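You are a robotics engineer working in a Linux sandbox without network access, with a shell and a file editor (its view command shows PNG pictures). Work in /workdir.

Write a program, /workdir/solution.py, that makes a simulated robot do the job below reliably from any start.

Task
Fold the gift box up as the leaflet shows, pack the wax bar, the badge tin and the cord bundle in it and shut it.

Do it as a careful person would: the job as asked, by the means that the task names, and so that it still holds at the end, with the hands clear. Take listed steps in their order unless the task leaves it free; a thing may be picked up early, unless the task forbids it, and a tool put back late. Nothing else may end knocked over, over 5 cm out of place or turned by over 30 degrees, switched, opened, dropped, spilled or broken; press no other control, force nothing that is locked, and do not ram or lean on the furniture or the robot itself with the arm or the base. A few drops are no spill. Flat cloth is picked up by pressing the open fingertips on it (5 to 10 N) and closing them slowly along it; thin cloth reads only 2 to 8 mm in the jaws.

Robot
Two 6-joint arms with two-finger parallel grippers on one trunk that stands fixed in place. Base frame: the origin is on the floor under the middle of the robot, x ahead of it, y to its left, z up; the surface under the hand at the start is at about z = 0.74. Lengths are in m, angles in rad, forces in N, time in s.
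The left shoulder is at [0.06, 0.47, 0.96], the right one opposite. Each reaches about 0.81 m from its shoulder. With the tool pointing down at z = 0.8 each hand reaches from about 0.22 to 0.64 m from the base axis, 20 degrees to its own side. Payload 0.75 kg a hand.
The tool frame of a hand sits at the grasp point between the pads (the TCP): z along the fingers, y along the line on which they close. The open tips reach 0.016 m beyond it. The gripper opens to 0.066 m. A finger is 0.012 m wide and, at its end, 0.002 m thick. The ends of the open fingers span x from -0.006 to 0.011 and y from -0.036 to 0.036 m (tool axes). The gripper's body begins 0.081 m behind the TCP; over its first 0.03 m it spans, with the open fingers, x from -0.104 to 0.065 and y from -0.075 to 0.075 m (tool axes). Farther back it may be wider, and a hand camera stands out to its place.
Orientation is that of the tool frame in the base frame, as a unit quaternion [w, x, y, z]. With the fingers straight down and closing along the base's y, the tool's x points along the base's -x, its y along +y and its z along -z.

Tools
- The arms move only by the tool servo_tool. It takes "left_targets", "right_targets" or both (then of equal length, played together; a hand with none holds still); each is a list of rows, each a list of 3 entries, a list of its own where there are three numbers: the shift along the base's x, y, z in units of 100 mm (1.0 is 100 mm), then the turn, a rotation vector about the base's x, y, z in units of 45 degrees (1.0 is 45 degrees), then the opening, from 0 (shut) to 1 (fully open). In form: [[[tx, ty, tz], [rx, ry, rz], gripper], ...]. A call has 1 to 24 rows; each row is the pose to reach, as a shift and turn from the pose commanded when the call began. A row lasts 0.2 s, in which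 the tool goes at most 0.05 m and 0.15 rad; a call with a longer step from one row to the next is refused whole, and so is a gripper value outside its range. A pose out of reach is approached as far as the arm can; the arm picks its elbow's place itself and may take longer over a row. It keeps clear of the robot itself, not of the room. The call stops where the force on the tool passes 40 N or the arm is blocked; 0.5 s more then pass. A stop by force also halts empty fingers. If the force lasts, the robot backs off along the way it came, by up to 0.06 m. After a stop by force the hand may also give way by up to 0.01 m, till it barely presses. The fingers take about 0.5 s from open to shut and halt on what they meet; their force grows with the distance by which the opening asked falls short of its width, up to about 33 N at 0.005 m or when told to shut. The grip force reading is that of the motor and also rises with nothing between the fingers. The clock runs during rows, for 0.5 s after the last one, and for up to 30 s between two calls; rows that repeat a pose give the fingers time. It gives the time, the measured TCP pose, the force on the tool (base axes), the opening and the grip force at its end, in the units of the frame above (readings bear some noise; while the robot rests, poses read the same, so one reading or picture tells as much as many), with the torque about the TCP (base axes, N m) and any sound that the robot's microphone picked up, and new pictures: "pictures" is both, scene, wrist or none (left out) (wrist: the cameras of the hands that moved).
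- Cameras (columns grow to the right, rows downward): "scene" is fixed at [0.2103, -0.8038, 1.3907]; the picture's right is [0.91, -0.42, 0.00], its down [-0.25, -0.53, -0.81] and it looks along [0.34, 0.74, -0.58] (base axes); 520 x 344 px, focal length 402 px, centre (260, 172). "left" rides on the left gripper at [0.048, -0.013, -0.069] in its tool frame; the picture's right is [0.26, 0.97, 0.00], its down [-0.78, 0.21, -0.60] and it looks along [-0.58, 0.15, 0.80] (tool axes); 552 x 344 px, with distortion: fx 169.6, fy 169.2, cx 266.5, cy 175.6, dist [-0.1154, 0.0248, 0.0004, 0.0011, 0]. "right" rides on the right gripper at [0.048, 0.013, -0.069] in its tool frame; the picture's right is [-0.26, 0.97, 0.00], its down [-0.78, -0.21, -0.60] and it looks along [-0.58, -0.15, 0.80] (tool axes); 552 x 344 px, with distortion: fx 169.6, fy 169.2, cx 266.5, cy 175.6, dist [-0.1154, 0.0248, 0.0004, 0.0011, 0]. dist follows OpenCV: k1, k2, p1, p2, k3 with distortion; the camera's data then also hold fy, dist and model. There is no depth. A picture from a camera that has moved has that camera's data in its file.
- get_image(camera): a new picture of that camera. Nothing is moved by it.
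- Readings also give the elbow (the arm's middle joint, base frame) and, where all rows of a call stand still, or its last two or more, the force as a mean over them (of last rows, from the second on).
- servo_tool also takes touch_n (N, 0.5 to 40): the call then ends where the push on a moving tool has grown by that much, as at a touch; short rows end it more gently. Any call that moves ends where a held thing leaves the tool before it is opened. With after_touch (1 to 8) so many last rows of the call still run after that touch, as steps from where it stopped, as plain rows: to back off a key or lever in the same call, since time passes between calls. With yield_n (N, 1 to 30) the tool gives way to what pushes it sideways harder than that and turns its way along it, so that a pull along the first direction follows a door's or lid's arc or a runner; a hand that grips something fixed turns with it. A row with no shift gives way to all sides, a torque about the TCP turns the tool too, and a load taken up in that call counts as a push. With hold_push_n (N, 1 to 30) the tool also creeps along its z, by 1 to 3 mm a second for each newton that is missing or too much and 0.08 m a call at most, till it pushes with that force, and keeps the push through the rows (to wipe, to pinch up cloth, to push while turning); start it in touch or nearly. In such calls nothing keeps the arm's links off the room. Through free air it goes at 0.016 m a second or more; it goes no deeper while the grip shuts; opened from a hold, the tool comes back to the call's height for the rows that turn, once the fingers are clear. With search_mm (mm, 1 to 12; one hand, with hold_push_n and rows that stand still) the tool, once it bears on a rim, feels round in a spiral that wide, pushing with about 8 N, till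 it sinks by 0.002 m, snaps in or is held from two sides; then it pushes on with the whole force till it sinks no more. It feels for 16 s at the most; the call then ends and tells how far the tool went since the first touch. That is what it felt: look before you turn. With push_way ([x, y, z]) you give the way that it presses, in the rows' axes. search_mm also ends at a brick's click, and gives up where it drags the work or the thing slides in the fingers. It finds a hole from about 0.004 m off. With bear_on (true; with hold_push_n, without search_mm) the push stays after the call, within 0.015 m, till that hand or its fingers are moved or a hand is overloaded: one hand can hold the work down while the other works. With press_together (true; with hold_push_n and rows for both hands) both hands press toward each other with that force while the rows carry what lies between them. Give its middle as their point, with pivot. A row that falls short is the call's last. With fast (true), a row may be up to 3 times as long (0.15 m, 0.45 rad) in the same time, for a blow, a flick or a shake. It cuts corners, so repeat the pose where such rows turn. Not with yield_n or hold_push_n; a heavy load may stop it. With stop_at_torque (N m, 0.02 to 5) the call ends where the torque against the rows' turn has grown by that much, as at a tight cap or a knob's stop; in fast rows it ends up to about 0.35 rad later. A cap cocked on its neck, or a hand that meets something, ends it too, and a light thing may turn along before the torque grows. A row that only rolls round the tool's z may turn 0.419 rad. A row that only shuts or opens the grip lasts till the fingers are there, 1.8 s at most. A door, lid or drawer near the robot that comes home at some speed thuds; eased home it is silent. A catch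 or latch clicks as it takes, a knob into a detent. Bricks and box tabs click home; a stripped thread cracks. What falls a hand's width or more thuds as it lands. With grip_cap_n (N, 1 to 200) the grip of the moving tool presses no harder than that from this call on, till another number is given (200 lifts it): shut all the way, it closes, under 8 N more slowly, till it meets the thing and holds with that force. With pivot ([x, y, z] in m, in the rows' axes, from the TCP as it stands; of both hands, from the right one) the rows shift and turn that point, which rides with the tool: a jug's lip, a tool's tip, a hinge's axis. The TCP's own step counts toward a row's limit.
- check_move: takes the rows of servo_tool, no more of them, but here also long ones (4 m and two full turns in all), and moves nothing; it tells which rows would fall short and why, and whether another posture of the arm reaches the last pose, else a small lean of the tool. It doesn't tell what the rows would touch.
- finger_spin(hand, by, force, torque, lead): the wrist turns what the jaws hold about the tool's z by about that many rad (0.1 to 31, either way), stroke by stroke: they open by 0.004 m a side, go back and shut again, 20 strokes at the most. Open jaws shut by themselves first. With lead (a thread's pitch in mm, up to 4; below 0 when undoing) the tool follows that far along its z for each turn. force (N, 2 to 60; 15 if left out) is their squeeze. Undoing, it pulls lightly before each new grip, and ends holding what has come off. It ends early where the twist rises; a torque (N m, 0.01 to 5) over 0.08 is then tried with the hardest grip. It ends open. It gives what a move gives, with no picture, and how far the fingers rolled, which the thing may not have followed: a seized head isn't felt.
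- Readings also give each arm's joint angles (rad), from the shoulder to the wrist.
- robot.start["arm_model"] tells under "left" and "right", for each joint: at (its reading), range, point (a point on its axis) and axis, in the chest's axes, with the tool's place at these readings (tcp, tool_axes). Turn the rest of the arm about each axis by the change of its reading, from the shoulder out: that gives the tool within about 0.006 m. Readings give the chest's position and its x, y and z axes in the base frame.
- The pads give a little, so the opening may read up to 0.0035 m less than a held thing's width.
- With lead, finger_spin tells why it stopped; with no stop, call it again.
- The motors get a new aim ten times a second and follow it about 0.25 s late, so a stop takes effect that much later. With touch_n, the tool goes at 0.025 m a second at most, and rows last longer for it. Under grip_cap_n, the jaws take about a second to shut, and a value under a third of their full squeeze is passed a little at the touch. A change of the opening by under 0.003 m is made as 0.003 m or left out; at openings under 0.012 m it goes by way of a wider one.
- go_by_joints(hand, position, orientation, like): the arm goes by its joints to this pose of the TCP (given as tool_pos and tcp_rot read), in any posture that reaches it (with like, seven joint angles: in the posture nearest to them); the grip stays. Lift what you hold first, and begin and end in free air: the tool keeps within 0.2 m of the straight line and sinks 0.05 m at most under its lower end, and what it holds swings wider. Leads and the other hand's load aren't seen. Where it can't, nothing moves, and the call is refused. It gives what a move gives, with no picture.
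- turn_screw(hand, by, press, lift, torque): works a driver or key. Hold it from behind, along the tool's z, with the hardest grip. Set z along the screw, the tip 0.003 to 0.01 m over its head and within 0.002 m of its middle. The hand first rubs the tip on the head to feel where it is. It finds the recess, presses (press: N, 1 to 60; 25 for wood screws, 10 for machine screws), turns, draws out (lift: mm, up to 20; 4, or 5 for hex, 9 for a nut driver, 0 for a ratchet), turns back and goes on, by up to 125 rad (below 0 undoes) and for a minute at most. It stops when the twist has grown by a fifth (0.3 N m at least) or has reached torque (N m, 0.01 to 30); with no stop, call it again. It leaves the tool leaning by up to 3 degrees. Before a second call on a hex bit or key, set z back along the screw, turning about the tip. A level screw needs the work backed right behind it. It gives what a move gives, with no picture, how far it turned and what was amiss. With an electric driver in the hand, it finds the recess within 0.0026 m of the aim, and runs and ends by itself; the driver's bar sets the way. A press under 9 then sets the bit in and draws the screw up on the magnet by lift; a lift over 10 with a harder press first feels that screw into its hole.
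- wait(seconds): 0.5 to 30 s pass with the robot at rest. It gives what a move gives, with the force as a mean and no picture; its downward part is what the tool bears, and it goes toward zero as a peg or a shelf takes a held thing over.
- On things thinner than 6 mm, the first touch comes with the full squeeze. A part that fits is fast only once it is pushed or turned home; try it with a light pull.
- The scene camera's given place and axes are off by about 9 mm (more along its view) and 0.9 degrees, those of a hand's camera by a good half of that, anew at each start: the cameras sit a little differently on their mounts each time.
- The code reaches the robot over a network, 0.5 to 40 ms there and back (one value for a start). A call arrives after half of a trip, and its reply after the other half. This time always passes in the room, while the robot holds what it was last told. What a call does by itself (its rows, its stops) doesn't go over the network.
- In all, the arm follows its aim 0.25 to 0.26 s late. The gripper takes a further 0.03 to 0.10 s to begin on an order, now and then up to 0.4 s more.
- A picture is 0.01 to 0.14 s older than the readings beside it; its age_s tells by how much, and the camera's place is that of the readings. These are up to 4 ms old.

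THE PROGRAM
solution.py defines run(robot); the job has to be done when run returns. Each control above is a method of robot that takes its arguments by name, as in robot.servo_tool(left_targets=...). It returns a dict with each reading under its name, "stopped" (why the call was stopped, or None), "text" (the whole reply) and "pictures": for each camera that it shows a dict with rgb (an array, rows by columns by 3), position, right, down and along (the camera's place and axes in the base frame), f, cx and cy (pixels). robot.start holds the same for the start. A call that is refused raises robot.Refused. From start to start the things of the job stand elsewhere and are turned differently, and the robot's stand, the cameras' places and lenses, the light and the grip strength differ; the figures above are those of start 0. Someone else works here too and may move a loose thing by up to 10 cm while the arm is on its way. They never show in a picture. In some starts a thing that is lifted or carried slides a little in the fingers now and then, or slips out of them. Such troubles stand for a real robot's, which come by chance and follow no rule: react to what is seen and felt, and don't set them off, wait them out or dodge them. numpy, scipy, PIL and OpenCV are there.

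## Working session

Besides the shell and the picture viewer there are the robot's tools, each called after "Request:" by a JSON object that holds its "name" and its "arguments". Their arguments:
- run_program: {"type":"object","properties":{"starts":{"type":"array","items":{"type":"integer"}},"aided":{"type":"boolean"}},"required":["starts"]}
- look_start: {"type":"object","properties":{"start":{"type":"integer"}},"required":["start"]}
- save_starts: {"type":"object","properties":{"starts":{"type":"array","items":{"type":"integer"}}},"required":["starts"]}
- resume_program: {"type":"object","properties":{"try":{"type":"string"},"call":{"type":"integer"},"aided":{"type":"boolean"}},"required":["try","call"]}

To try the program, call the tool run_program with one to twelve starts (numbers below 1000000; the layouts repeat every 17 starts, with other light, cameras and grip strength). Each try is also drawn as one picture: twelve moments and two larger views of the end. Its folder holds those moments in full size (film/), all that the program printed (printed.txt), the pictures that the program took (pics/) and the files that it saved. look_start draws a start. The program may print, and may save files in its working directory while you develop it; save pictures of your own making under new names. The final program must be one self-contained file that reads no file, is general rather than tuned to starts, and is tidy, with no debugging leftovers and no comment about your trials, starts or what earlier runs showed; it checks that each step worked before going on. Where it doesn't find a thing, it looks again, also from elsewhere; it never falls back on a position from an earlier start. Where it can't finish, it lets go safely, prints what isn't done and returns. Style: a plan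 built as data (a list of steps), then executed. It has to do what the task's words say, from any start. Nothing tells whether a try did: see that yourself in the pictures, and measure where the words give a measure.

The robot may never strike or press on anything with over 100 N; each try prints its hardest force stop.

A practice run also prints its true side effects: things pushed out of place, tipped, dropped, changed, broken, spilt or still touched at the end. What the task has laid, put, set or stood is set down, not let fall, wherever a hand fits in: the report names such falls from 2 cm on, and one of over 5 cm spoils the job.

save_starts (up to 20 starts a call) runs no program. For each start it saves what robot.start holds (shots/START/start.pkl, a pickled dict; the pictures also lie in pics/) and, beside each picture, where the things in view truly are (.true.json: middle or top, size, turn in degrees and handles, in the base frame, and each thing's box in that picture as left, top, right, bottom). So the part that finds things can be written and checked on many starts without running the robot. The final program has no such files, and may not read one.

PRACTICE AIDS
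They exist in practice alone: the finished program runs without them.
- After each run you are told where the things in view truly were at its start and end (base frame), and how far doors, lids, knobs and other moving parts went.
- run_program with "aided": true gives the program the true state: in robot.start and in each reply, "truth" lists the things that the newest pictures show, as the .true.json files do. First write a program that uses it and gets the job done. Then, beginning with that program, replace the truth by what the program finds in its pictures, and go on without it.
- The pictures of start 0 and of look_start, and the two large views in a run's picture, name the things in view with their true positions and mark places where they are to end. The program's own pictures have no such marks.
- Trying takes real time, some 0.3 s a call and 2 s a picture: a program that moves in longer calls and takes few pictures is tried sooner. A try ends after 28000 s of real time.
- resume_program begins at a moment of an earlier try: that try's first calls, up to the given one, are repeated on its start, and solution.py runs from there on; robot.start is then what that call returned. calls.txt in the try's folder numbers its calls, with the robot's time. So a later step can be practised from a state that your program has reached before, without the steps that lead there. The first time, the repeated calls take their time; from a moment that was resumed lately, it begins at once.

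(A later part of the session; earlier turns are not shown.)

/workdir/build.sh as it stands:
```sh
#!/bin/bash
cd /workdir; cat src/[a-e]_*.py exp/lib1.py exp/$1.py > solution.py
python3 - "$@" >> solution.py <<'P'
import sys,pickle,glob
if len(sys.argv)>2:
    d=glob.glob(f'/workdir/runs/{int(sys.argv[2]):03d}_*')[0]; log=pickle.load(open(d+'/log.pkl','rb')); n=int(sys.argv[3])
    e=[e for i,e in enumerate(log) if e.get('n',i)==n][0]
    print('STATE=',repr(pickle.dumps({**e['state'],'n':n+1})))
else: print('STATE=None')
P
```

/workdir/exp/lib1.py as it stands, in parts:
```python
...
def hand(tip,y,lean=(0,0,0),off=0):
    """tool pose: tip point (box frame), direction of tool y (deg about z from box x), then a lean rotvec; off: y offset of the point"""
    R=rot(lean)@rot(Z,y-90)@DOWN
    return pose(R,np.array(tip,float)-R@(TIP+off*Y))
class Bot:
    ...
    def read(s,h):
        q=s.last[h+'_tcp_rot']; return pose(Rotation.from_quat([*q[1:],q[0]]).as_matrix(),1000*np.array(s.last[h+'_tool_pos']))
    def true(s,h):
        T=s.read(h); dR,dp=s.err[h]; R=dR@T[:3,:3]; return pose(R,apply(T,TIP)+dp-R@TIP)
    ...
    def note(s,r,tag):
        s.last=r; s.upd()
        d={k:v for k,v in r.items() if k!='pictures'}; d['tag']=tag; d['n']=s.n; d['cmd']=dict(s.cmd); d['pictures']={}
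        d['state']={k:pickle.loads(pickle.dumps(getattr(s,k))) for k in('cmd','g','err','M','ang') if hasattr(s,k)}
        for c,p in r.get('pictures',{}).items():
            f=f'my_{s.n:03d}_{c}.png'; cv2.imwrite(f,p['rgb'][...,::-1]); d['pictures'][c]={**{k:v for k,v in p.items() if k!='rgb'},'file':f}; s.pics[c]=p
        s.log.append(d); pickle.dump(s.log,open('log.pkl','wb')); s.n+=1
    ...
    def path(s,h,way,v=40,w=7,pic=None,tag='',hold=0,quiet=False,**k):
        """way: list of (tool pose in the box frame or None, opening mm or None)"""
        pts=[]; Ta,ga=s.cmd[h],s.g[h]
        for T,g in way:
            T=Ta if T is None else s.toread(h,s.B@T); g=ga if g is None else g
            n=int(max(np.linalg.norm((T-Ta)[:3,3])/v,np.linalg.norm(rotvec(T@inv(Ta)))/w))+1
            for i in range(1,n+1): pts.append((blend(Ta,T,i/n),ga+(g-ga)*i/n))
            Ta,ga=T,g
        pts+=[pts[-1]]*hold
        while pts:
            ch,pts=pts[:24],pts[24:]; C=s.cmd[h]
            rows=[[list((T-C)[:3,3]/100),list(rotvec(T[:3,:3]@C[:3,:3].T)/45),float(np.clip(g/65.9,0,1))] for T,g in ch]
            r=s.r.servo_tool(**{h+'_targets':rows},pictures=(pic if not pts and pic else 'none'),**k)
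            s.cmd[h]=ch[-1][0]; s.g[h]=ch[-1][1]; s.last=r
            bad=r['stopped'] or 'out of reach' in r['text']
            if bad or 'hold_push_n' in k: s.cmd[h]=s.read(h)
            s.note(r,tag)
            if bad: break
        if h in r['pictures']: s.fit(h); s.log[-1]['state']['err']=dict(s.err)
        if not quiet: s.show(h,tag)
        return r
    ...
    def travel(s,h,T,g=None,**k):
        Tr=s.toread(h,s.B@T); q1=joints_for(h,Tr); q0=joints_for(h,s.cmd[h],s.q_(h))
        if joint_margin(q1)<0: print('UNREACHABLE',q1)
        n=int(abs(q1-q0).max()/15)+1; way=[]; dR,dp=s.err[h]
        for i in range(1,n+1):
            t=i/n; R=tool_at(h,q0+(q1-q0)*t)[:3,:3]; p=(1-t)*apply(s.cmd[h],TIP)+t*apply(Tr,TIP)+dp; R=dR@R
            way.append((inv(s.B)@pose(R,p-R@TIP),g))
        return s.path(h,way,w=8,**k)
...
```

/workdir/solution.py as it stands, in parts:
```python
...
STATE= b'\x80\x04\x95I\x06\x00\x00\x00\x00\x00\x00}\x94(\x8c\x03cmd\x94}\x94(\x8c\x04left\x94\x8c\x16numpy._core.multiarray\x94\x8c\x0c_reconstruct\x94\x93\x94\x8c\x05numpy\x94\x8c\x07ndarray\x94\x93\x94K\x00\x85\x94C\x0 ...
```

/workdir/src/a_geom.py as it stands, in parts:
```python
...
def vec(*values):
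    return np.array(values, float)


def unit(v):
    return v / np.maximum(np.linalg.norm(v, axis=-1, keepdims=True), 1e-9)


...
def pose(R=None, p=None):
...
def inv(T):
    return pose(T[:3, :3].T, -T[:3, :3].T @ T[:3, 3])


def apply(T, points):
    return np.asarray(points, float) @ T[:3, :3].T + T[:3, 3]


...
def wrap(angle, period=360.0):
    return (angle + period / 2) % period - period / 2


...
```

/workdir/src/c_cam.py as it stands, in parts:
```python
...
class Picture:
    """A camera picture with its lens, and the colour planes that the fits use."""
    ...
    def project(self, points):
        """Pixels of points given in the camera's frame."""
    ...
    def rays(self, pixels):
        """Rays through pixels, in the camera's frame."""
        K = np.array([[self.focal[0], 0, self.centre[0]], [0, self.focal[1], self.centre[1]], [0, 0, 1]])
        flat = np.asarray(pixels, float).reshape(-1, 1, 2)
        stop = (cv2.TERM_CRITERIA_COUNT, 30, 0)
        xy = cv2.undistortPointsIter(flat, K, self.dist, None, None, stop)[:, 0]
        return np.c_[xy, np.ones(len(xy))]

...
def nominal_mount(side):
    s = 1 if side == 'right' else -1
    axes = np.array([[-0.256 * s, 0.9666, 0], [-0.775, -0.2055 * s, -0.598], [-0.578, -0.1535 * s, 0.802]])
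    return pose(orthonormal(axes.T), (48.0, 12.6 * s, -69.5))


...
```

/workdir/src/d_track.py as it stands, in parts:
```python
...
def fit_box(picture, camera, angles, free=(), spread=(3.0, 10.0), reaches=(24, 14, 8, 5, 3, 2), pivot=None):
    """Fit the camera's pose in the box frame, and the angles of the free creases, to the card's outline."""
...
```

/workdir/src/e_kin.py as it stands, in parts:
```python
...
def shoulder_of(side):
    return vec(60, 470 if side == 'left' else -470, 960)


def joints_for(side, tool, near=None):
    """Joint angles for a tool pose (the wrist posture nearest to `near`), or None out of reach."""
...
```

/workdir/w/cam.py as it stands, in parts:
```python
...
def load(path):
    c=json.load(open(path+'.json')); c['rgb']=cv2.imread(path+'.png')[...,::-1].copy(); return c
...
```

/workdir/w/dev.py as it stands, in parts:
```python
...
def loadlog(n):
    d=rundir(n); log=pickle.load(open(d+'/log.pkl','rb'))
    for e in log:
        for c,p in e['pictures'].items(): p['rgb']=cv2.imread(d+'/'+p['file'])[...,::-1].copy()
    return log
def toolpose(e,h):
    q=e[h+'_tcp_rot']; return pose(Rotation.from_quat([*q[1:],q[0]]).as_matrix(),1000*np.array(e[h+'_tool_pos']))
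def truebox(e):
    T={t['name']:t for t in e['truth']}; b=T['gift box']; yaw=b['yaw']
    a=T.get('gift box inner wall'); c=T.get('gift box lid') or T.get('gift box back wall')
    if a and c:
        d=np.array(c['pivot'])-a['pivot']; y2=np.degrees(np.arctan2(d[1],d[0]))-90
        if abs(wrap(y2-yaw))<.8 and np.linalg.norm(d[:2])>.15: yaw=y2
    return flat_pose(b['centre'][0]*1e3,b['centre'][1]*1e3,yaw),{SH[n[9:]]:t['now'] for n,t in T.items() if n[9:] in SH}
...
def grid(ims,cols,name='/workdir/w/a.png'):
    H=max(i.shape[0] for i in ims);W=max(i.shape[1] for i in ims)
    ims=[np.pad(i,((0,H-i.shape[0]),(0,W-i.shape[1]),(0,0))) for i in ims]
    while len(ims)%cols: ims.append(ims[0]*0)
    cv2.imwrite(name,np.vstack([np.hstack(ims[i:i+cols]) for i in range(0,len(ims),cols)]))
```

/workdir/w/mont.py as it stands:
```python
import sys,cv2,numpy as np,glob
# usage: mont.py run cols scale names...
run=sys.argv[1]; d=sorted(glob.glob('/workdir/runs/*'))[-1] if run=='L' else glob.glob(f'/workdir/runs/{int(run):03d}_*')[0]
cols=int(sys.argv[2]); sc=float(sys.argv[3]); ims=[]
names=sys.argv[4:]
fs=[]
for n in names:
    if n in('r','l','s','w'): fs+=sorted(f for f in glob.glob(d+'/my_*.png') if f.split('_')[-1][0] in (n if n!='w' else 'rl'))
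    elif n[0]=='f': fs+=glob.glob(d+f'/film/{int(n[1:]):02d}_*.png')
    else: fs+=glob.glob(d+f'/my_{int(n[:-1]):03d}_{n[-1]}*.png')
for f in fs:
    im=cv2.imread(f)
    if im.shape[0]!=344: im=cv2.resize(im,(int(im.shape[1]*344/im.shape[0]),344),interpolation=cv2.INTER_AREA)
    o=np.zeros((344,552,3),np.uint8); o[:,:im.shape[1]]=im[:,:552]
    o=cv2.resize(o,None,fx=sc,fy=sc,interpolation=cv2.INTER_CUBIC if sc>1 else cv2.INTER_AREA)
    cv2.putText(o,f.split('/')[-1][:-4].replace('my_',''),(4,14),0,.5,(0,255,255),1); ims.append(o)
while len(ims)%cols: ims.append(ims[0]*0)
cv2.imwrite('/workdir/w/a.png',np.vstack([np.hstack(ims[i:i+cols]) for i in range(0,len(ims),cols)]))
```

Request:
{"name": "resume_program", "arguments": {"try": "013_start7", "call": 79, "aided": true}}

```text
start 7: the program ran to its end; ended at 175 s after 37 calls; force stops 0; side effects: none; picture: runs/014_start7/film.png
truly, at the start (base frame, m): gift box middle [0.39, -0.269, 0.741], turned 163.0 degrees; wax bar middle [0.559, 0.059, 0.749], turned -61.0 degrees; gift box inside top [0.39, -0.27, 0.743], turned 163.0 degrees; badge tin middle [0.614, -0.123, 0.749], turned 26.0 degrees; cord bundle middle [0.511, -0.057, 0.749], turned -6.0 degrees; gift box right side middle [0.292, -0.24, 0.741], turned to -0.0 degrees (shut 90.0, open 0.0); gift box back wall middle [0.36, -0.371, 0.741], turned to -0.0 degrees (shut 90.0, open 0.0); gift box right back ear middle [0.262, -0.342, 0.741], turned to 0.0 degrees (shut 90.0, open 0.0); gift box front wall middle [0.421, -0.166, 0.741], turned to -0.0 degrees (shut 90.0, open 0.0); gift box right front ear middle [0.323, -0.137, 0.741], turned to -0.0 degrees (shut 90.0, open 0.0); gift box left side middle [0.488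, -0.298, 0.741], turned to -0.0 degrees (shut 90.0, open 0.0); gift box wall top middle [0.429, -0.138, 0.741], turned to -0.0 degrees (shut 90.0, open 0.0); gift box left back ear middle [0.457, -0.4, 0.741], turned to 0.0 degrees (shut 90.0, open 0.0); gift box inner wall middle [0.437, -0.111, 0.741], turned to 0.0 degrees (shut 90.0, open 0.0); gift box left front ear middle [0.518, -0.195, 0.741], turned to -0.0 degrees (shut 90.0, open 0.0); gift box lid middle [0.331, -0.469, 0.741], turned to 0.0 degrees (shut 90.0, open 0.0)
truly, at the end (base frame, m): gift box middle [0.426, -0.309, 0.742], turned 167.0 degrees; wax bar middle [0.559, 0.059, 0.749], turned -61.0 degrees; gift box inside top [0.425, -0.31, 0.743], turned 167.0 degrees; badge tin middle [0.614, -0.123, 0.749], turned 26.0 degrees; cord bundle middle [0.511, -0.057, 0.749], turned -6.0 degrees; gift box right side middle [0.346, -0.29, 0.767], turned to 78.3 degrees (shut 90.0, open 0.0); gift box right front ear middle [0.37, -0.186, 0.766], turned to 0.0 degrees (shut 90.0, open 0.0); gift box right back ear middle [0.322, -0.395, 0.766], turned to 0.1 degrees (shut 90.0, open 0.0); gift box front wall middle [0.45, -0.204, 0.742], turned to 0.1 degrees (shut 90.0, open 0.0); gift box back wall middle [0.402, -0.413, 0.741], turned to -0.0 degrees (shut 90.0, open 0.0); gift box wall top middle [0.456, -0.176, 0.742], turned to 0.0 degrees (shut 90.0, open 0.0); gift box left side middle [0.525, -0.332, 0.742], turned to 0.6 degrees (shut 90.0, open 0.0); gift box inner wall middle [0.462, -0.148, 0.742], turned to 0.0 degrees (shut 90.0, open 0.0); gift box left front ear middle [0.549, -0.227, 0.742], turned to 0.3 degrees (shut 90.0, open 0.0); gift box left back ear middle [0.501, -0.436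, 0.742], turned to 0.5 degrees (shut 90.0, open 0.0); gift box right lid wing middle [0.289, -0.495, 0.742], turned to 0.1 degrees (shut 90.0, open 0.0)
truly, parts that move: gift box right side turns from 90 (shut) to 0 (open) degrees: -0 at the start, -0 to 132.3 on the way, 78.3 at the end; gift box back wall turns from 90 (shut) to 0 (open) degrees: -0 at the start, -0.6 to 0.4 on the way, -0 at the end; gift box right back ear turns from 90 (shut) to 0 (open) degrees: 0 at the start, 0 to 0.1 on the way, 0.1 at the end; gift box front wall turns from 90 (shut) to 0 (open) degrees: -0 at the start, -0 to 0.2 on the way, 0.1 at the end; gift box right front ear turns from 90 (shut) to 0 (open) degrees: -0 at the start, -0 to 0.1 on the way, 0 at the end; gift box left side turns from 90 (shut) to 0 (open) degrees: -0 at the start, -0 to 0.6 on the way, 0.6 at the end; gift box wall top turns from 90 (shut) to 0 (open) degrees: -0 at the start, -0 to -0 on the way, 0 at the end; gift box left back ear turns from 90 (shut) to 0 (open) degrees: 0 at the start, 0 to 0.5 on the way, 0.5 at the end
#82 straddle r +[108.5   2.1   2.5] -[85.8  1.9 22.8] lag[2.2 3.  4. ] F[-0.  3.  3.] w30.5/0N | [0. 0.] 0y 0t z0 side+=32  fit100/138 e[-3.   0.3  4.1][ 3.3 -3.9  2.3]
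#84 pinch r +[93.4  2.4 18.7] -[92.   2.4 19.9] lag[2.6 1.4 0.1] F[-0. -2. -1.] w1.9/31N | [ 3. -1.] 0y 0t z0 side+=48  
#85 fold80 r +[81.3 -0.4 24.8] -[78.9 -0.3 25.2] lag[2.3 2.5 3. ] F[1. 2. 2.] w2.4/20N | [5. 1.] 1y 0t z0 side+=79  fit38/42 e[-1.7  0.4  4.2][ 1.6 -2.7 -0.8]
#89 away r +[135.3   1.9  47.4] -[91.7  0.9 71.7] lag[-0.3  0.6 -1.6] F[-2. -4. -3.] w49.9/0N | [2. 2.] 0y 0t z0 side+=45  
#92 straddle r +[104.9   1.4   8.7] -[83.3  1.3 27.8] lag[3.  1.8 4.1] F[1. 3. 3.] w28.8/0N | [2. 2.] 0y 0t z0 side+=45  fit88/149 e[-3.   0.   3.4][ 3.7 -2.1  1.5]
#94 pinch r +[93.4 -0.6 18.9] -[91.8 -0.6 20.3] lag[0.9 1.4 0.4] F[ 0. -3.  0.] w2.2/19N | [3. 2.] 1y 0t z0 side+=48  
   fit failed 21
#95 fold105 r +[67.8 -2.2 28.1] -[65.5 -2.1 27.4] lag[3.6 1.8 3.1] F[3. 2. 3.] w2.4/20N | [10.  3.] 3y 0t z0 side+=104  
#98 away r +[111.3   2.7  63.9] -[61.5  2.9 66.8] lag[ 2.8  4.5 -4.9] F[-1.  2. -4.] w49.9/0N | [9. 5.] 3y 0t z0 side+=52  
#101 straddle r +[102.4   0.4  11.7] -[79.6  0.4 29.3] lag[2.9 3.8 3.3] F[1. 4. 3.] w28.8/0N | [9. 5.] 3y 0t z0 side+=52  fit99/129 e[-3.1 -0.2  3.4][ 5.1 -0.4  1.3]
#102 pinch r +[91.3 -0.9 19.9] -[89.6 -0.9 21.2] lag[1.8 1.4 3.3] F[ 1. -0.  2.] w2.2/20N | [8. 3.] 3y 0t z0 side+=52  
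   fit failed 8
#103 fold132 r +[56.1 -3.7 20.9] -[54.5 -3.6 19.5] lag[0.3 0.1 4.6] F[1. 2. 7.] w2.2/20N | [17.  3.] 5y 0t z-0 side+=131  
#106 away r +[87.1 -2.6 64.3] -[41.6 -0.9 44.5] lag[ 7.8  1.6 -7.1] F[ 0. -1. -4.] w49.7/0N | [13.  2.] 6y 0t z0 side+=67  
#109 straddle r +[98.1  0.9 16.7] -[69.1  1.1 29.4] lag[0.5 4.7 3.9] F[2. 3. 3.] w31.7/0N | [13.  2.] 6y 0t z0 side+=67  fit104/122 e[-2.8 -0.2  3.6][ 2.1  0.1 -0.3]
#110 pinch r +[88.6  0.3 22.9] -[86.9  0.3 23.7] lag[-0.3  3.7  4.1] F[1. 2. 4.] w1.9/31N | [8. 1.] 6y 0t z0 side+=66  
   fit failed None
#111 fold132 r +[60.   0.1 19.1] -[58.3  0.2 17.6] lag[2.5 1.4 3.6] F[3. 2. 5.] w2.2/19N | [20. -2.] 8y 0t z-0 side+=131  
#115 away r +[83.8 -2.6 63.7] -[37.5 -2.2 43.8] lag[ 6.8  1.1 -7.1] F[ 1. -0. -4.] w50.4/0N | [19. -2.] 8y 0t z0 side+=78  
#116  r +[82.1 -2.9 65.5] -[35.7 -2.5 45.9] lag[ 5.2  0.8 -5.1] F[-2. -1. -2.] w50.4/0N | [19. -2.] 8y 0t z0 side+=78
```

```bash
cd /workdir; cat > exp/e9.py <<'E'
def cam_tool(s,h,eye,at,up=Z):
    a=unit(vec(*at)-vec(*eye)); r=unit(np.cross(a,up)); return pose(np.array([r,np.cross(a,r),a]).T,eye)@inv(s.M[h])
def run(robot):
    s=Bot(robot,STATE); s.B=np.eye(4); s.fit=lambda h:None
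    T=cam_tool(s,'left',(330,90,960),(380,-150,960)); print(joints_for('left',T))
    s.travel('right',hand((380,-150,840),90),66,tag='r',quiet=True)
    s.travel('left',T,66,pic='wrist',tag='l',quiet=True)
    for y in (180,45,0):
        s.travel('right',hand((380,-150,840),y),66 if y!=45 else 0,tag='r',quiet=True)
        s.note(robot.get_image(camera='left'),'img')
    for eye,at in (((640,-330,960),(830,-300,860)),((680,-300,930),(830,-290,830)),((400,-400,1150),(400,-401,740))):
        T=cam_tool(s,'right',eye,at,Z if eye[0]>500 else X); print(joints_for('right',T))
        s.travel('right',T,66,pic='wrist',tag='leaf',quiet=True)
E
./build.sh e9; cat > w/t7.py <<'E'
exec(open('/workdir/w/dev.py').read()); exec(open('/workdir/exp/lib1.py').read())
exec(open('/workdir/exp/e9.py').read())
class S: M={h:nominal_mount(h) for h in('left','right')}
s=S()
T=cam_tool(s,'left',(330,90,960),(380,-150,960)); print(joints_for('left',T),T[:3,3])
for eye,at in (((640,-330,960),(830,-300,860)),((680,-300,930),(830,-290,830)),((400,-400,1150),(400,-401,740))):
    T=cam_tool(s,'right',eye,at,Z if eye[0]>500 else X); print(joints_for('right',T),T[:3,3])
E
python3 w/t7.py
```

```text
[ 50.3  49.1 104.5 157.3 102.8  -2.5] [347.5   6.4 961.8]
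[  14.7   50.2   85.9 -173.1   55.6  -19.7] [ 715.7 -318.2  922.2]
[  18.1   58.8   70.8 -159.4   44.6  -30.6] [ 751.9 -295.3  884.2]
[  17.5  -23.5  120.   -13.9   48.9 -171.5] [ 401.8 -400.3 1064.6]
```

```bash
cd /workdir; sed -i 's/up=Z)/up=-Z)/; s/Z if eye\[0\]>500 else X/-Z if eye[0]>500 else -X/; s/(330,90,960),(380,-150,960)/(340,90,980),(380,-150,940)/; s/((680,-300,930),(830,-290,830)),((400,-400,1150),(400,-401,740))/((690,-300,960),(830,-290,830)),((400,-400,1050),(400,-401,740))/' exp/e9.py w/t7.py; sed -i 's/-Z if eye\[0\]>500 else -X/-Z if eye[0]>500 else X/' exp/e9.py w/t7.py; python3 w/t7.py; ./build.sh e9
```

```text
[ 50.3  17.8  95.5  39.6  33.3 -72.3] [353.7   7.2 964.4]
[13.7 58.2 25.8 -2.2 70.3 -9.9] [ 714.  -318.2  919. ]
None [ 751.3 -295.5  900.7]
[  17.5  -17.3  135.   -22.3   28.8 -161. ] [ 401.8 -400.4  964.6]
```

```bash
cd /workdir; sed -i 's/((690,-300,960),(830,-290,830))/((665,-300,930),(830,-290,850))/' exp/e9.py w/t7.py; python3 w/t7.py; ./build.sh e9
```

```text
[ 50.3  17.8  95.5  39.6  33.3 -72.3] [353.7   7.2 964.4]
[13.7 58.2 25.8 -2.2 70.3 -9.9] [ 714.  -318.2  919. ]
None [ 740.9 -295.3  891.2]
[  17.5  -17.3  135.   -22.3   28.8 -161. ] [ 401.8 -400.4  964.6]
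```

Request:
{"name": "run_program", "arguments": {"starts": [7], "aided": true}}

```text
start 7: the program crashed; ended at 9 s after 4 calls; force stops 0; side effects: none; picture: runs/015_start7/film.png
truly, at the start (base frame, m): gift box middle [0.39, -0.269, 0.741], turned 163.0 degrees; wax bar middle [0.559, 0.059, 0.749], turned -61.0 degrees; gift box inside top [0.39, -0.27, 0.743], turned 163.0 degrees; badge tin middle [0.614, -0.123, 0.749], turned 26.0 degrees; cord bundle middle [0.511, -0.057, 0.749], turned -6.0 degrees; gift box right side middle [0.292, -0.24, 0.741], turned to -0.0 degrees (shut 90.0, open 0.0); gift box back wall middle [0.36, -0.371, 0.741], turned to -0.0 degrees (shut 90.0, open 0.0); gift box right back ear middle [0.262, -0.342, 0.741], turned to 0.0 degrees (shut 90.0, open 0.0); gift box front wall middle [0.421, -0.166, 0.741], turned to -0.0 degrees (shut 90.0, open 0.0); gift box right front ear middle [0.323, -0.137, 0.741], turned to -0.0 degrees (shut 90.0, open 0.0); gift box left side middle [0.488, -0.298, 0.741], turned to -0.0 degrees (shut 90.0, open 0.0); gift box wall top middle [0.429, -0.138, 0.741], turned to -0.0 degrees (shut 90.0, open 0.0); gift box left back ear middle [0.457, -0.4, 0.741], turned to 0.0 degrees (shut 90.0, open 0.0); gift box inner wall middle [0.437, -0.111, 0.741], turned to 0.0 degrees (shut 90.0, open 0.0); gift box left front ear middle [0.518, -0.195, 0.741], turned to -0.0 degrees (shut 90.0, open 0.0); gift box lid middle [0.331, -0.469, 0.741], turned to 0.0 degrees (shut 90.0, open 0.0)
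truly, at the end (base frame, m): gift box middle [0.39, -0.269, 0.741], turned 163.0 degrees; wax bar middle [0.559, 0.059, 0.749], turned -61.0 degrees; gift box inside top [0.39, -0.27, 0.743], turned 163.0 degrees; badge tin middle [0.614, -0.123, 0.749], turned 26.0 degrees; cord bundle middle [0.511, -0.057, 0.749], turned -6.0 degrees; gift box front wall middle [0.421, -0.166, 0.741], turned to -0.0 degrees (shut 90.0, open 0.0); gift box wall top middle [0.429, -0.138, 0.741], turned to -0.0 degrees (shut 90.0, open 0.0); gift box right front ear middle [0.323, -0.137, 0.741], turned to -0.0 degrees (shut 90.0, open 0.0); gift box inner wall middle [0.437, -0.111, 0.741], turned to 0.0 degrees (shut 90.0, open 0.0); gift box right side middle [0.292, -0.24, 0.741], turned to -0.0 degrees (shut 90.0, open 0.0); gift box left front ear middle [0.518, -0.195, 0.741], turned to -0.0 degrees (shut 90.0, open 0.0); gift box left side middle [0.488, -0.298, 0.741], turned to -0.0 degrees (shut 90.0, open 0.0); gift box back wall middle [0.36, -0.371, 0.741], turned to -0.0 degrees (shut 90.0, open 0.0); gift box right back ear middle [0.262, -0.342, 0.741], turned to 0.0 degrees (shut 90.0, open 0.0); gift box left back ear middle [0.457, -0.4, 0.741], turned to 0.0 degrees (shut 90.0, open 0.0); gift box lid middle [0.331, -0.469, 0.741], turned to 0.0 degrees (shut 90.0, open 0.0)
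truly, parts that move: gift box right side turns from 90 (shut) to 0 (open) degrees: -0 at the start, -0 to -0 on the way, -0 at the end; gift box back wall turns from 90 (shut) to 0 (open) degrees: -0 at the start, -0 to -0 on the way, -0 at the end; gift box right back ear turns from 90 (shut) to 0 (open) degrees: 0 at the start, 0 to 0 on the way, 0 at the end; gift box front wall turns from 90 (shut) to 0 (open) degrees: -0 at the start, -0 to -0 on the way, -0 at the end; gift box right front ear turns from 90 (shut) to 0 (open) degrees: -0 at the start, -0 to -0 on the way, -0 at the end; gift box left side turns from 90 (shut) to 0 (open) degrees: -0 at the start, -0 to -0 on the way, -0 at the end; gift box wall top turns from 90 (shut) to 0 (open) degrees: -0 at the start, -0 to -0 on the way, -0 at the end; gift box left back ear turns from 90 (shut) to 0 (open) degrees: 0 at the start, 0 to 0 on the way, 0 at the end
[ 50.4  17.   96.5  39.5  33.2 -71.9]
Traceback (most recent call last):
  File "solution.py", line 558, in run
    s.travel('right',hand((380,-150,840),y),66 if y!=45 else 0,tag='r',quiet=True)
    ~~~~~~~~^^^^^^^^^^^^^^^^^^^^^^^^^^^^^^^^^^^^^^^^^^^^^^^^^^^^^^^^^^^^^^^^^^^^^^
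  File "solution.py", line 500, in travel
    Tr=s.toread(h,s.B@T); q1=joints_for(h,Tr); q0=joints_for(h,s.cmd[h],s.q_(h))
                                                                        ~~~~^^^
  File "solution.py", line 498, in q_
    def q_(s,h): return np.degrees(np.delete(s.last[h+'_joint angles'],2))
                                             ~~~~~~^^^^^^^^^^^^^^^^^^^
KeyError: 'right_joint angles'
```

```bash
cd /workdir; sed -i "s/s.last=r; s.upd()/s.last={**s.last,'stopped':None,'text':'',**r}; s.upd()/; s/s.g\[h\]=ch\[-1\]\[1\]; s.last=r/s.g[h]=ch[-1][1]; s.last={**s.last,**r}/; s/d={k:v for k,v in r.items() if k!='pictures'}/d={k:v for k,v in s.last.items() if k!='pictures'}/" exp/lib1.py; sed -i 's/((665,-300,930),(830,-290,850))/((650,-330,900),(830,-300,830))/' exp/e9.py w/t7.py; python3 w/t7.py; ./build.sh e9; python3 - <<'E'
import pickle
l=pickle.load(open('/workdir/runs/015_start7/log.pkl','rb')); print([k for k in l[-1]]); print(l[-1]['text'][:900])
E
```

```text
[ 50.3  17.8  95.5  39.6  33.3 -72.3] [353.7   7.2 964.4]
[13.7 58.2 25.8 -2.2 70.3 -9.9] [ 714.  -318.2  919. ]
[13.5 55.9 42.2 -2.9 49.7 -9.5] [ 728.  -316.9  867.8]
[  17.5  -17.3  135.   -22.3   28.8 -161. ] [ 401.8 -400.4  964.6]
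['stopped', 'text', 'taken', 'truth', 'tag', 'n', 'cmd', 'pictures', 'state']
taken
```

Request:
{"name": "run_program", "arguments": {"starts": [7], "aided": true}}

```text
start 7: the program ran to its end; ended at 26 s after 11 calls; force stops 0; side effects: none; picture: runs/016_start7/film.png
truly, at the start (base frame, m): gift box middle [0.39, -0.269, 0.741], turned 163.0 degrees; wax bar middle [0.559, 0.059, 0.749], turned -61.0 degrees; gift box inside top [0.39, -0.27, 0.743], turned 163.0 degrees; badge tin middle [0.614, -0.123, 0.749], turned 26.0 degrees; cord bundle middle [0.511, -0.057, 0.749], turned -6.0 degrees; gift box right side middle [0.292, -0.24, 0.741], turned to -0.0 degrees (shut 90.0, open 0.0); gift box back wall middle [0.36, -0.371, 0.741], turned to -0.0 degrees (shut 90.0, open 0.0); gift box right back ear middle [0.262, -0.342, 0.741], turned to 0.0 degrees (shut 90.0, open 0.0); gift box front wall middle [0.421, -0.166, 0.741], turned to -0.0 degrees (shut 90.0, open 0.0); gift box right front ear middle [0.323, -0.137, 0.741], turned to -0.0 degrees (shut 90.0, open 0.0); gift box left side middle [0.488, -0.298, 0.741], turned to -0.0 degrees (shut 90.0, open 0.0); gift box wall top middle [0.429, -0.138, 0.741], turned to -0.0 degrees (shut 90.0, open 0.0); gift box left back ear middle [0.457, -0.4, 0.741], turned to 0.0 degrees (shut 90.0, open 0.0); gift box inner wall middle [0.437, -0.111, 0.741], turned to 0.0 degrees (shut 90.0, open 0.0); gift box left front ear middle [0.518, -0.195, 0.741], turned to -0.0 degrees (shut 90.0, open 0.0); gift box lid middle [0.331, -0.469, 0.741], turned to 0.0 degrees (shut 90.0, open 0.0)
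truly, at the end (base frame, m): gift box middle [0.39, -0.269, 0.741], turned 163.0 degrees; wax bar middle [0.559, 0.059, 0.749], turned -61.0 degrees; gift box inside top [0.39, -0.27, 0.743], turned 163.0 degrees; badge tin middle [0.614, -0.123, 0.749], turned 26.0 degrees; cord bundle middle [0.511, -0.057, 0.749], turned -6.0 degrees; gift box left back ear middle [0.457, -0.4, 0.741], turned to 0.0 degrees (shut 90.0, open 0.0); gift box back wall middle [0.36, -0.371, 0.741], turned to -0.0 degrees (shut 90.0, open 0.0); gift box left lid wing middle [0.418, -0.498, 0.741], turned to 0.0 degrees (shut 90.0, open 0.0); gift box lid middle [0.331, -0.469, 0.741], turned to 0.0 degrees (shut 90.0, open 0.0); gift box left side middle [0.488, -0.298, 0.741], turned to -0.0 degrees (shut 90.0, open 0.0); gift box inner wall middle [0.437, -0.111, 0.741], turned to 0.0 degrees (shut 90.0, open 0.0); gift box right front ear middle [0.323, -0.137, 0.741], turned to -0.0 degrees (shut 90.0, open 0.0); gift box right back ear middle [0.262, -0.342, 0.741], turned to 0.0 degrees (shut 90.0, open 0.0); gift box wall top middle [0.429, -0.138, 0.741], turned to -0.0 degrees (shut 90.0, open 0.0); gift box right lid wing middle [0.242, -0.446, 0.741], turned to 0.0 degrees (shut 90.0, open 0.0); gift box front wall middle [0.421, -0.166, 0.741], turned to -0.0 degrees (shut 90.0, open 0.0)
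truly, parts that move: gift box right side turns from 90 (shut) to 0 (open) degrees: -0 at the start, -0 to -0 on the way, -0 at the end; gift box back wall turns from 90 (shut) to 0 (open) degrees: -0 at the start, -0 to -0 on the way, -0 at the end; gift box right back ear turns from 90 (shut) to 0 (open) degrees: 0 at the start, 0 to 0 on the way, 0 at the end; gift box front wall turns from 90 (shut) to 0 (open) degrees: -0 at the start, -0 to -0 on the way, -0 at the end; gift box right front ear turns from 90 (shut) to 0 (open) degrees: -0 at the start, -0 to -0 on the way, -0 at the end; gift box left side turns from 90 (shut) to 0 (open) degrees: -0 at the start, -0 to -0 on the way, -0 at the end; gift box wall top turns from 90 (shut) to 0 (open) degrees: -0 at the start, -0 to -0 on the way, -0 at the end; gift box left back ear turns from 90 (shut) to 0 (open) degrees: 0 at the start, 0 to 0 on the way, 0 at the end
[ 50.4  17.   96.5  39.5  33.2 -71.9]
[13.8 59.  24.1 -2.6 71.6 -9.1]
[13.6 56.3 41.4 -3.4 50.6 -8.5]
[  17.3  -17.4  135.3  -21.9   27.9 -160.9]
```

```bash
cd /workdir; ls runs/016*/my*; python3 w/mont.py L 2 1.2 3l 5l 7l 9l
```

```text
runs/016_start7/my_000_left.png
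runs/016_start7/my_000_right.png
runs/016_start7/my_000_scene.png
runs/016_start7/my_002_left.png
runs/016_start7/my_004_left.png
runs/016_start7/my_006_left.png
runs/016_start7/my_008_left.png
runs/016_start7/my_009_right.png
runs/016_start7/my_010_right.png
runs/016_start7/my_011_right.pngTraceback (most recent call last):
  File "/workdir/w/mont.py", line 18, in <module>
    cv2.imwrite('/workdir/w/a.png',np.vstack([np.hstack(ims[i:i+cols]) for i in range(0,len(ims),cols)]))
                                   ~~~~~~~~~^^^^^^^^^^^^^^^^^^^^^^^^^^^^^^^^^^^^^^^^^^^^^^^^^^^^^^^^^^^^
    return _nx.concatenate(arrs, 0, dtype=dtype, casting=casting)
           ~~~~~~~~~~~~~~~^^^^^^^^^^^^^^^^^^^^^^^^^^^^^^^^^^^^^^^
ValueError: need at least one array to concatenate
```

```bash
cd /workdir; python3 w/mont.py L 2 1.2 2l 4l 8l 11r; python3 -c "
import cv2
im=cv2.imread('runs/016_start7/my_009_right.png'); im=cv2.rotate(im,cv2.ROTATE_180); cv2.imwrite('w/b.png',cv2.resize(im,None,fx=2.2,fy=2.2,interpolation=cv2.INTER_CUBIC))"
```

```text
(no output)
```

View /workdir/w/a.png

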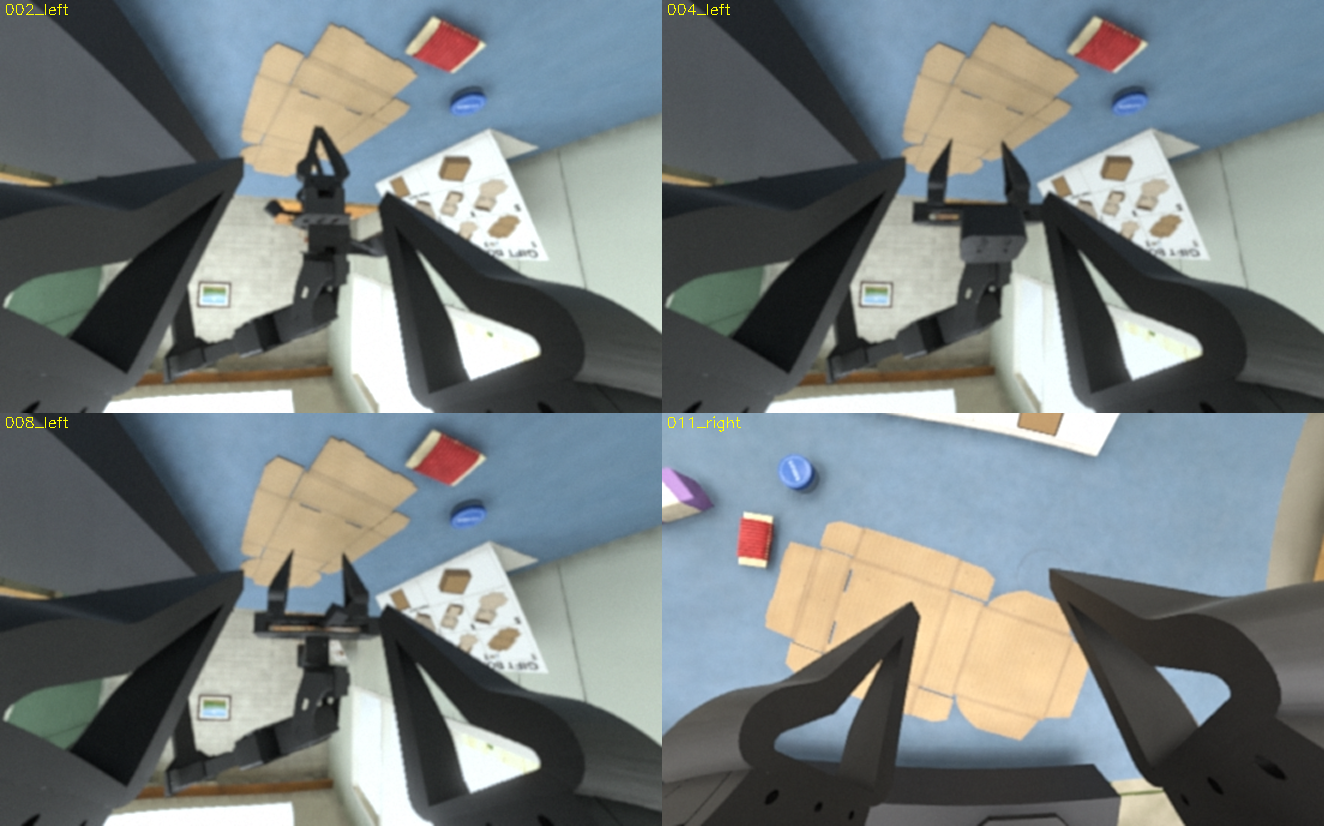

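View /workdir/w/b.png

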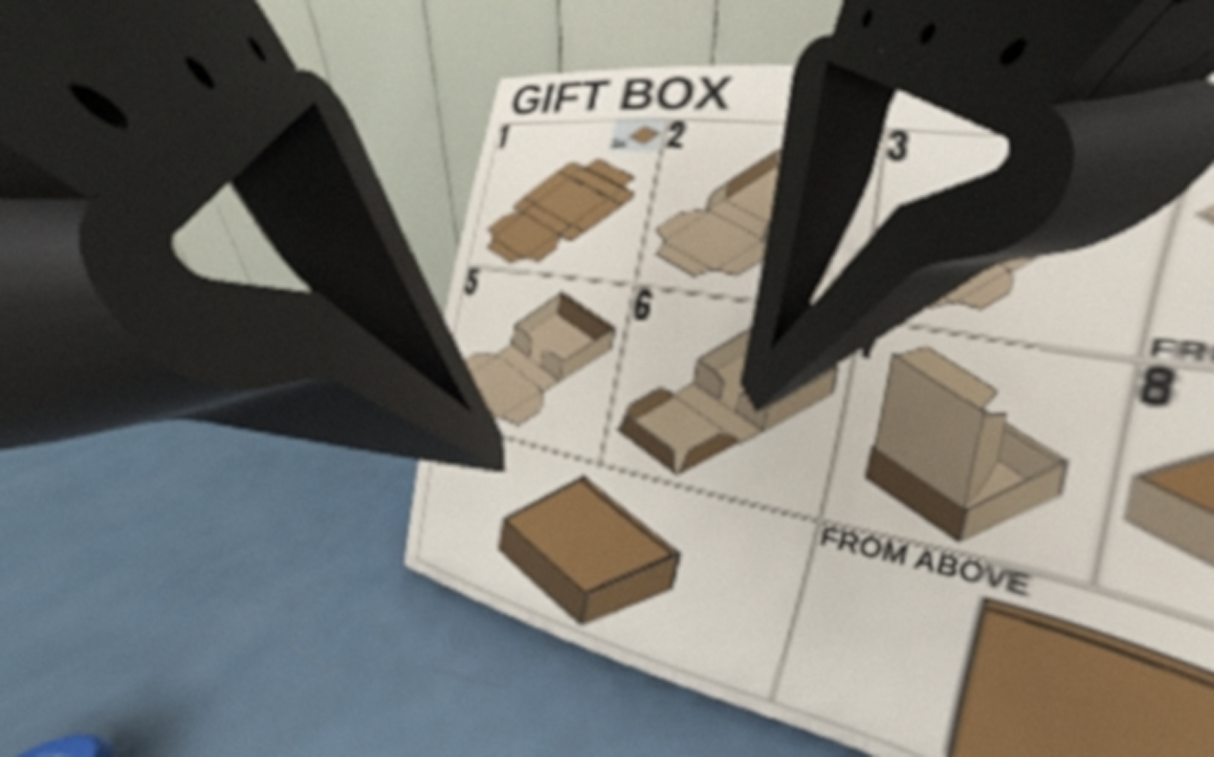

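```bash
cd /workdir; cat > w/t9.py <<'E'
exec(open('/workdir/w/dev.py').read())
log=loadlog('16'); ims=[]
for n,ax in ((2,0),(4,1),(8,1)):
    e=log[n]; pic=Picture(e['pictures']['left']); M=e['state']['M']['left']
    cam=toolpose(e,'left')@M; T=toolpose(e,'right')
    u,v=np.meshgrid(np.arange(-140,140,.7),np.arange(-290,60,.7)); P=np.zeros(u.shape+(3,)); P[...,ax]=u; P[...,2]=v
    uv=pic.project(apply(inv(cam)@T,P)).astype(np.float32)
    im=cv2.remap(pic.rgb[...,::-1].copy(),uv[...,0],uv[...,1],cv2.INTER_CUBIC); im=(255*(im/255.)**.55).astype(np.uint8)
    for k in range(-140,140,20): x=int((k+140)/.7); im[::4,x]=(0,255,255); cv2.putText(im,str(k),(x-8,10),0,.3,(0,0,255))
    for k in range(-280,60,20): y=int((k+290)/.7); im[y,::4]=(0,255,255); cv2.putText(im,str(k),(0,y),0,.3,(0,0,255))
    ims.append(im); print(apply(inv(T),cam[:3,3]))
grid(ims,3)
E
python3 w/t9.py
```

```text
[  37.2  245.7 -123. ]
[-243.6   39.1 -119.3]
[ 245.5  -38.1 -129.2]
```

View /workdir/w/a.png

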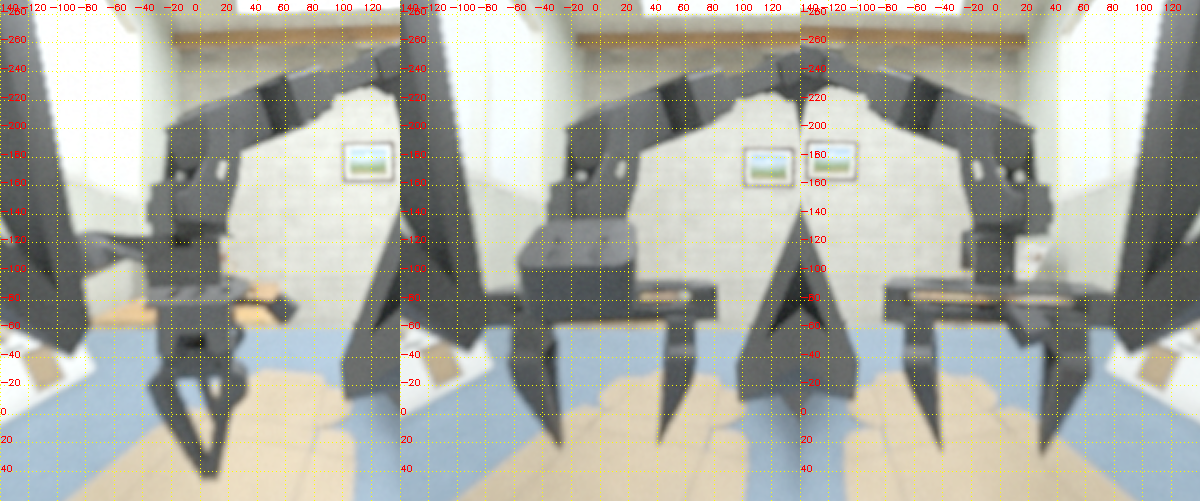

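```bash
cd /workdir; cat > w/t10.py <<'E'
exec(open('/workdir/w/dev.py').read())
import json
ims=[]
S=7.
def top(pic,cam,z=740):
    x,y=np.meshgrid(np.arange(1050,50,-S),np.arange(850,-950,-S),indexing='ij'); P=np.stack([x,y,0*x+z],-1)
    q=apply(inv(cam),P); uv=pic.project(q).astype(np.float32); uv[(q[...,2]<10)|(np.hypot(q[...,0],q[...,1])>2.2*q[...,2])]=-10
    im=cv2.remap(pic.rgb[...,::-1].copy(),uv[...,0],uv[...,1],cv2.INTER_LINEAR)
    for k in range(200,1001,200): im[int((1050-k)/S),::3]=(0,255,255)
    for k in range(-800,801,400): im[::3,int((850-k)/S)]=(0,255,255)
    return im
for i in range(17):
    st=pickle.load(open(f'shots/{i}/start.pkl','rb')); pic=Picture(st['pictures']['scene']); im=top(pic,pic.read_pose); cv2.putText(im,str(i),(3,14),0,.5,(0,0,255),2); ims.append(im)
log=loadlog('16')
for n,h in((11,'right'),(2,'left')):
    e=log[n]; pic=Picture(e['pictures'][h]); ims.append(top(pic,toolpose(e,h)@e['state']['M'][h]))
grid(ims,5)
e=log[11]; pic=Picture(e['pictures']['right']); B,_=truebox(e); cam=toolpose(e,'right')@e['state']['M']['right']
f=fit_box(pic,inv(B)@cam,{},spread=(3,10),reaches=(24,24,14,8,5,3,2)); cam=B@f['camera']; print(f['count'])
for uv in ((300,293),(359,293),(381,320),(300,318),(381,343),(506,140),(520,30)):
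    r=cam[:3,:3]@pic.rays([uv])[0]; print(uv,[ (cam[:3,3]+r*(z-cam[2,3])/r[2]).round() for z in (740,800,830)])
E
python3 w/t10.py
```

```text
234
(300, 293) [array([ 155., -495.,  740.]), array([ 204., -475.,  800.]), array([ 228., -466.,  830.])]
(359, 293) [array([ 146., -627.,  740.]), array([ 197., -582.,  800.]), array([ 222., -560.,  830.])]
(381, 320) [array([  72., -692.,  740.]), array([ 137., -634.,  800.]), array([ 169., -606.,  830.])]
(300, 318) [array([  94., -499.,  740.]), array([ 154., -479.,  800.]), array([ 185., -469.,  830.])]
(381, 343) [array([  10., -700.,  740.]), array([  87., -641.,  800.]), array([ 126., -612.,  830.])]
(506, 140) [array([ 497., -968.,  740.]), array([ 480., -857.,  800.]), array([ 471., -802.,  830.])]
(520, 30) [array([ 728., -948.,  740.]), array([ 666., -841.,  800.]), array([ 635., -788.,  830.])]
```

View /workdir/w/a.png

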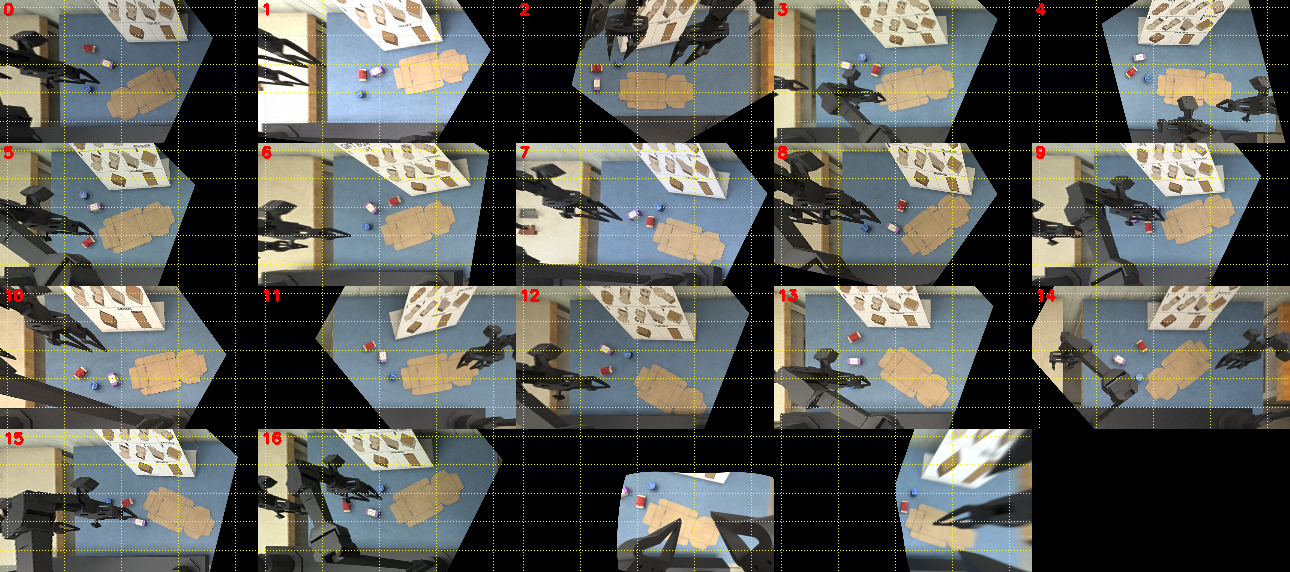

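```bash
cd /workdir; cat > w/t11.py <<'E'
exec(open('/workdir/w/dev.py').read())
import json
def truth(i):
    T={}
    for f in glob.glob(f'/workdir/shots/{i}/pics/*.true.json'):
        for t in json.load(open(f))['things']: T[t['name']]=t
    return T
if __name__=='__main__':
  for i in range(17):
    T=truth(i); b=T['gift box']; o=f"{i:2d} box {1e3*vec(*b['centre'][:2]).round(3)} {b['yaw']:.0f} |"
    for n in ('wax bar','badge tin','cord bundle'):
        if n not in T: o+=' --'; continue
        c=1e3*vec(*T[n]['centre']); d=[np.linalg.norm((c-shoulder_of(h))[:2]) for h in('left','right')]; k=int(np.argmin(d))
        r=c-shoulder_of(('left','right')[k]); rel=wrap(T[n]['yaw']-np.degrees(np.arctan2(r[1],r[0])),180)
        o+=f" {n[:3]} {c[0]:.0f},{c[1]:.0f} {'LR'[k]}{d[k]:.0f} rel{rel:.0f} |"
    print(o)
  print({k:v for k,v in T['wax bar'].items()},T['cord bundle'],T['badge tin'])
E
python3 w/t11.py
```

```text
 0 box [ 423. -214.] 26 | wax 605,78 L671 rel-74 | bad 432,215 L451 rel-21 | cor 718,209 L708 rel-79 |
 1 box [ 537. -285.] -167 | wax 542,15 L663 rel-23 | bad 385,133 L468 rel-13 | cor 522,120 L580 rel36 |
 2 box [399. -73.] 178 | wax 434,276 L421 rel28 | bad 579,126 L623 rel72 | cor 547,277 L524 rel-67 |
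 3 box [ 429. -108.] -167 | wax 587,271 L563 rel-83 | bad 638,165 L654 rel39 | cor 559,81 L633 rel19 |
 4 box [ 466. -209.] 177 | wax 666,118 L701 rel-51 | bad 520,55 L620 rel-88 | cor 564,171 L586 rel-13 |
 5 box [433. -45.] -159 | wax 582,168 L603 rel-43 | bad 663,242 L645 rel-4 | cor 347,214 L385 rel-11 |
 6 box [ 464. -199.] -162 | wax 600,45 L687 rel80 | bad 470,78 L567 rel35 | cor 649,-109 R691 rel81 |
 7 box [ 390. -269.] 163 | wax 559,59 L646 rel-22 | bad 614,-123 R654 rel-6 | cor 511,-57 R612 rel-48 |
 8 box [ 432. -255.] -142 | wax 440,-23 R587 rel12 | bad 435,163 L485 rel81 | cor 596,-75 R666 rel-54 |
 9 box [ 499. -245.] -159 | wax 531,146 L572 rel69 | bad 584,-17 R693 rel-2 | cor 458,37 L588 rel56 |
10 box [ 435. -277.] -168 | wax 387,12 L563 rel74 | bad 344,137 L438 rel25 | cor 433,237 L440 rel-8 |
11 box [ 427. -321.] -170 | wax 546,4 L673 rel53 | bad 409,-71 R530 rel16 | cor 619,93 L674 rel-30 |
12 box [ 346. -157.] 150 | wax 614,215 L610 rel85 | bad 580,65 L659 rel-35 | cor 472,221 L481 rel-44 |
13 box [445. -93.] 144 | wax 514,246 L506 rel-62 | bad 352,265 L357 rel-10 | cor 679,251 L657 rel-42 |
14 box [ 511. -243.] 39 | wax 534,239 L527 rel87 | bad 410,98 L511 rel-45 | cor 634,75 L697 rel71 |
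15 box [ 495. -318.] 154 | wax 409,-106 R504 rel30 | bad 557,117 L610 rel41 | cor 549,-11 R671 rel67 |
16 box [ 506. -274.] -151 | wax 426,28 L574 rel-55 | bad 591,-29 R690 rel10 | cor 471,211 L486 rel39 |
{'name': 'wax bar', 'centre': [0.426, 0.028, 0.749], 'size': [0.085, 0.04, 0.019], 'yaw': -105.0, 'tilt': 0, 'foot_top_z': [0.74, 0.759], 'box': [176, 117, 227, 156]} {'name': 'cord bundle', 'centre': [0.471, 0.211, 0.749], 'size': [0.08, 0.045, 0.018], 'yaw': -173.0, 'tilt': 0, 'foot_top_z': [0.74, 0.758], 'box': [276, 153, 304, 186]} {'name': 'badge tin', 'centre': [0.591, -0.029, 0.749], 'size': [0.051, 0.05, 0.019], 'yaw': 50.0, 'tilt': 0, 'foot_top_z': [0.74, 0.759], 'box': [181, 192, 191, 208]}
```

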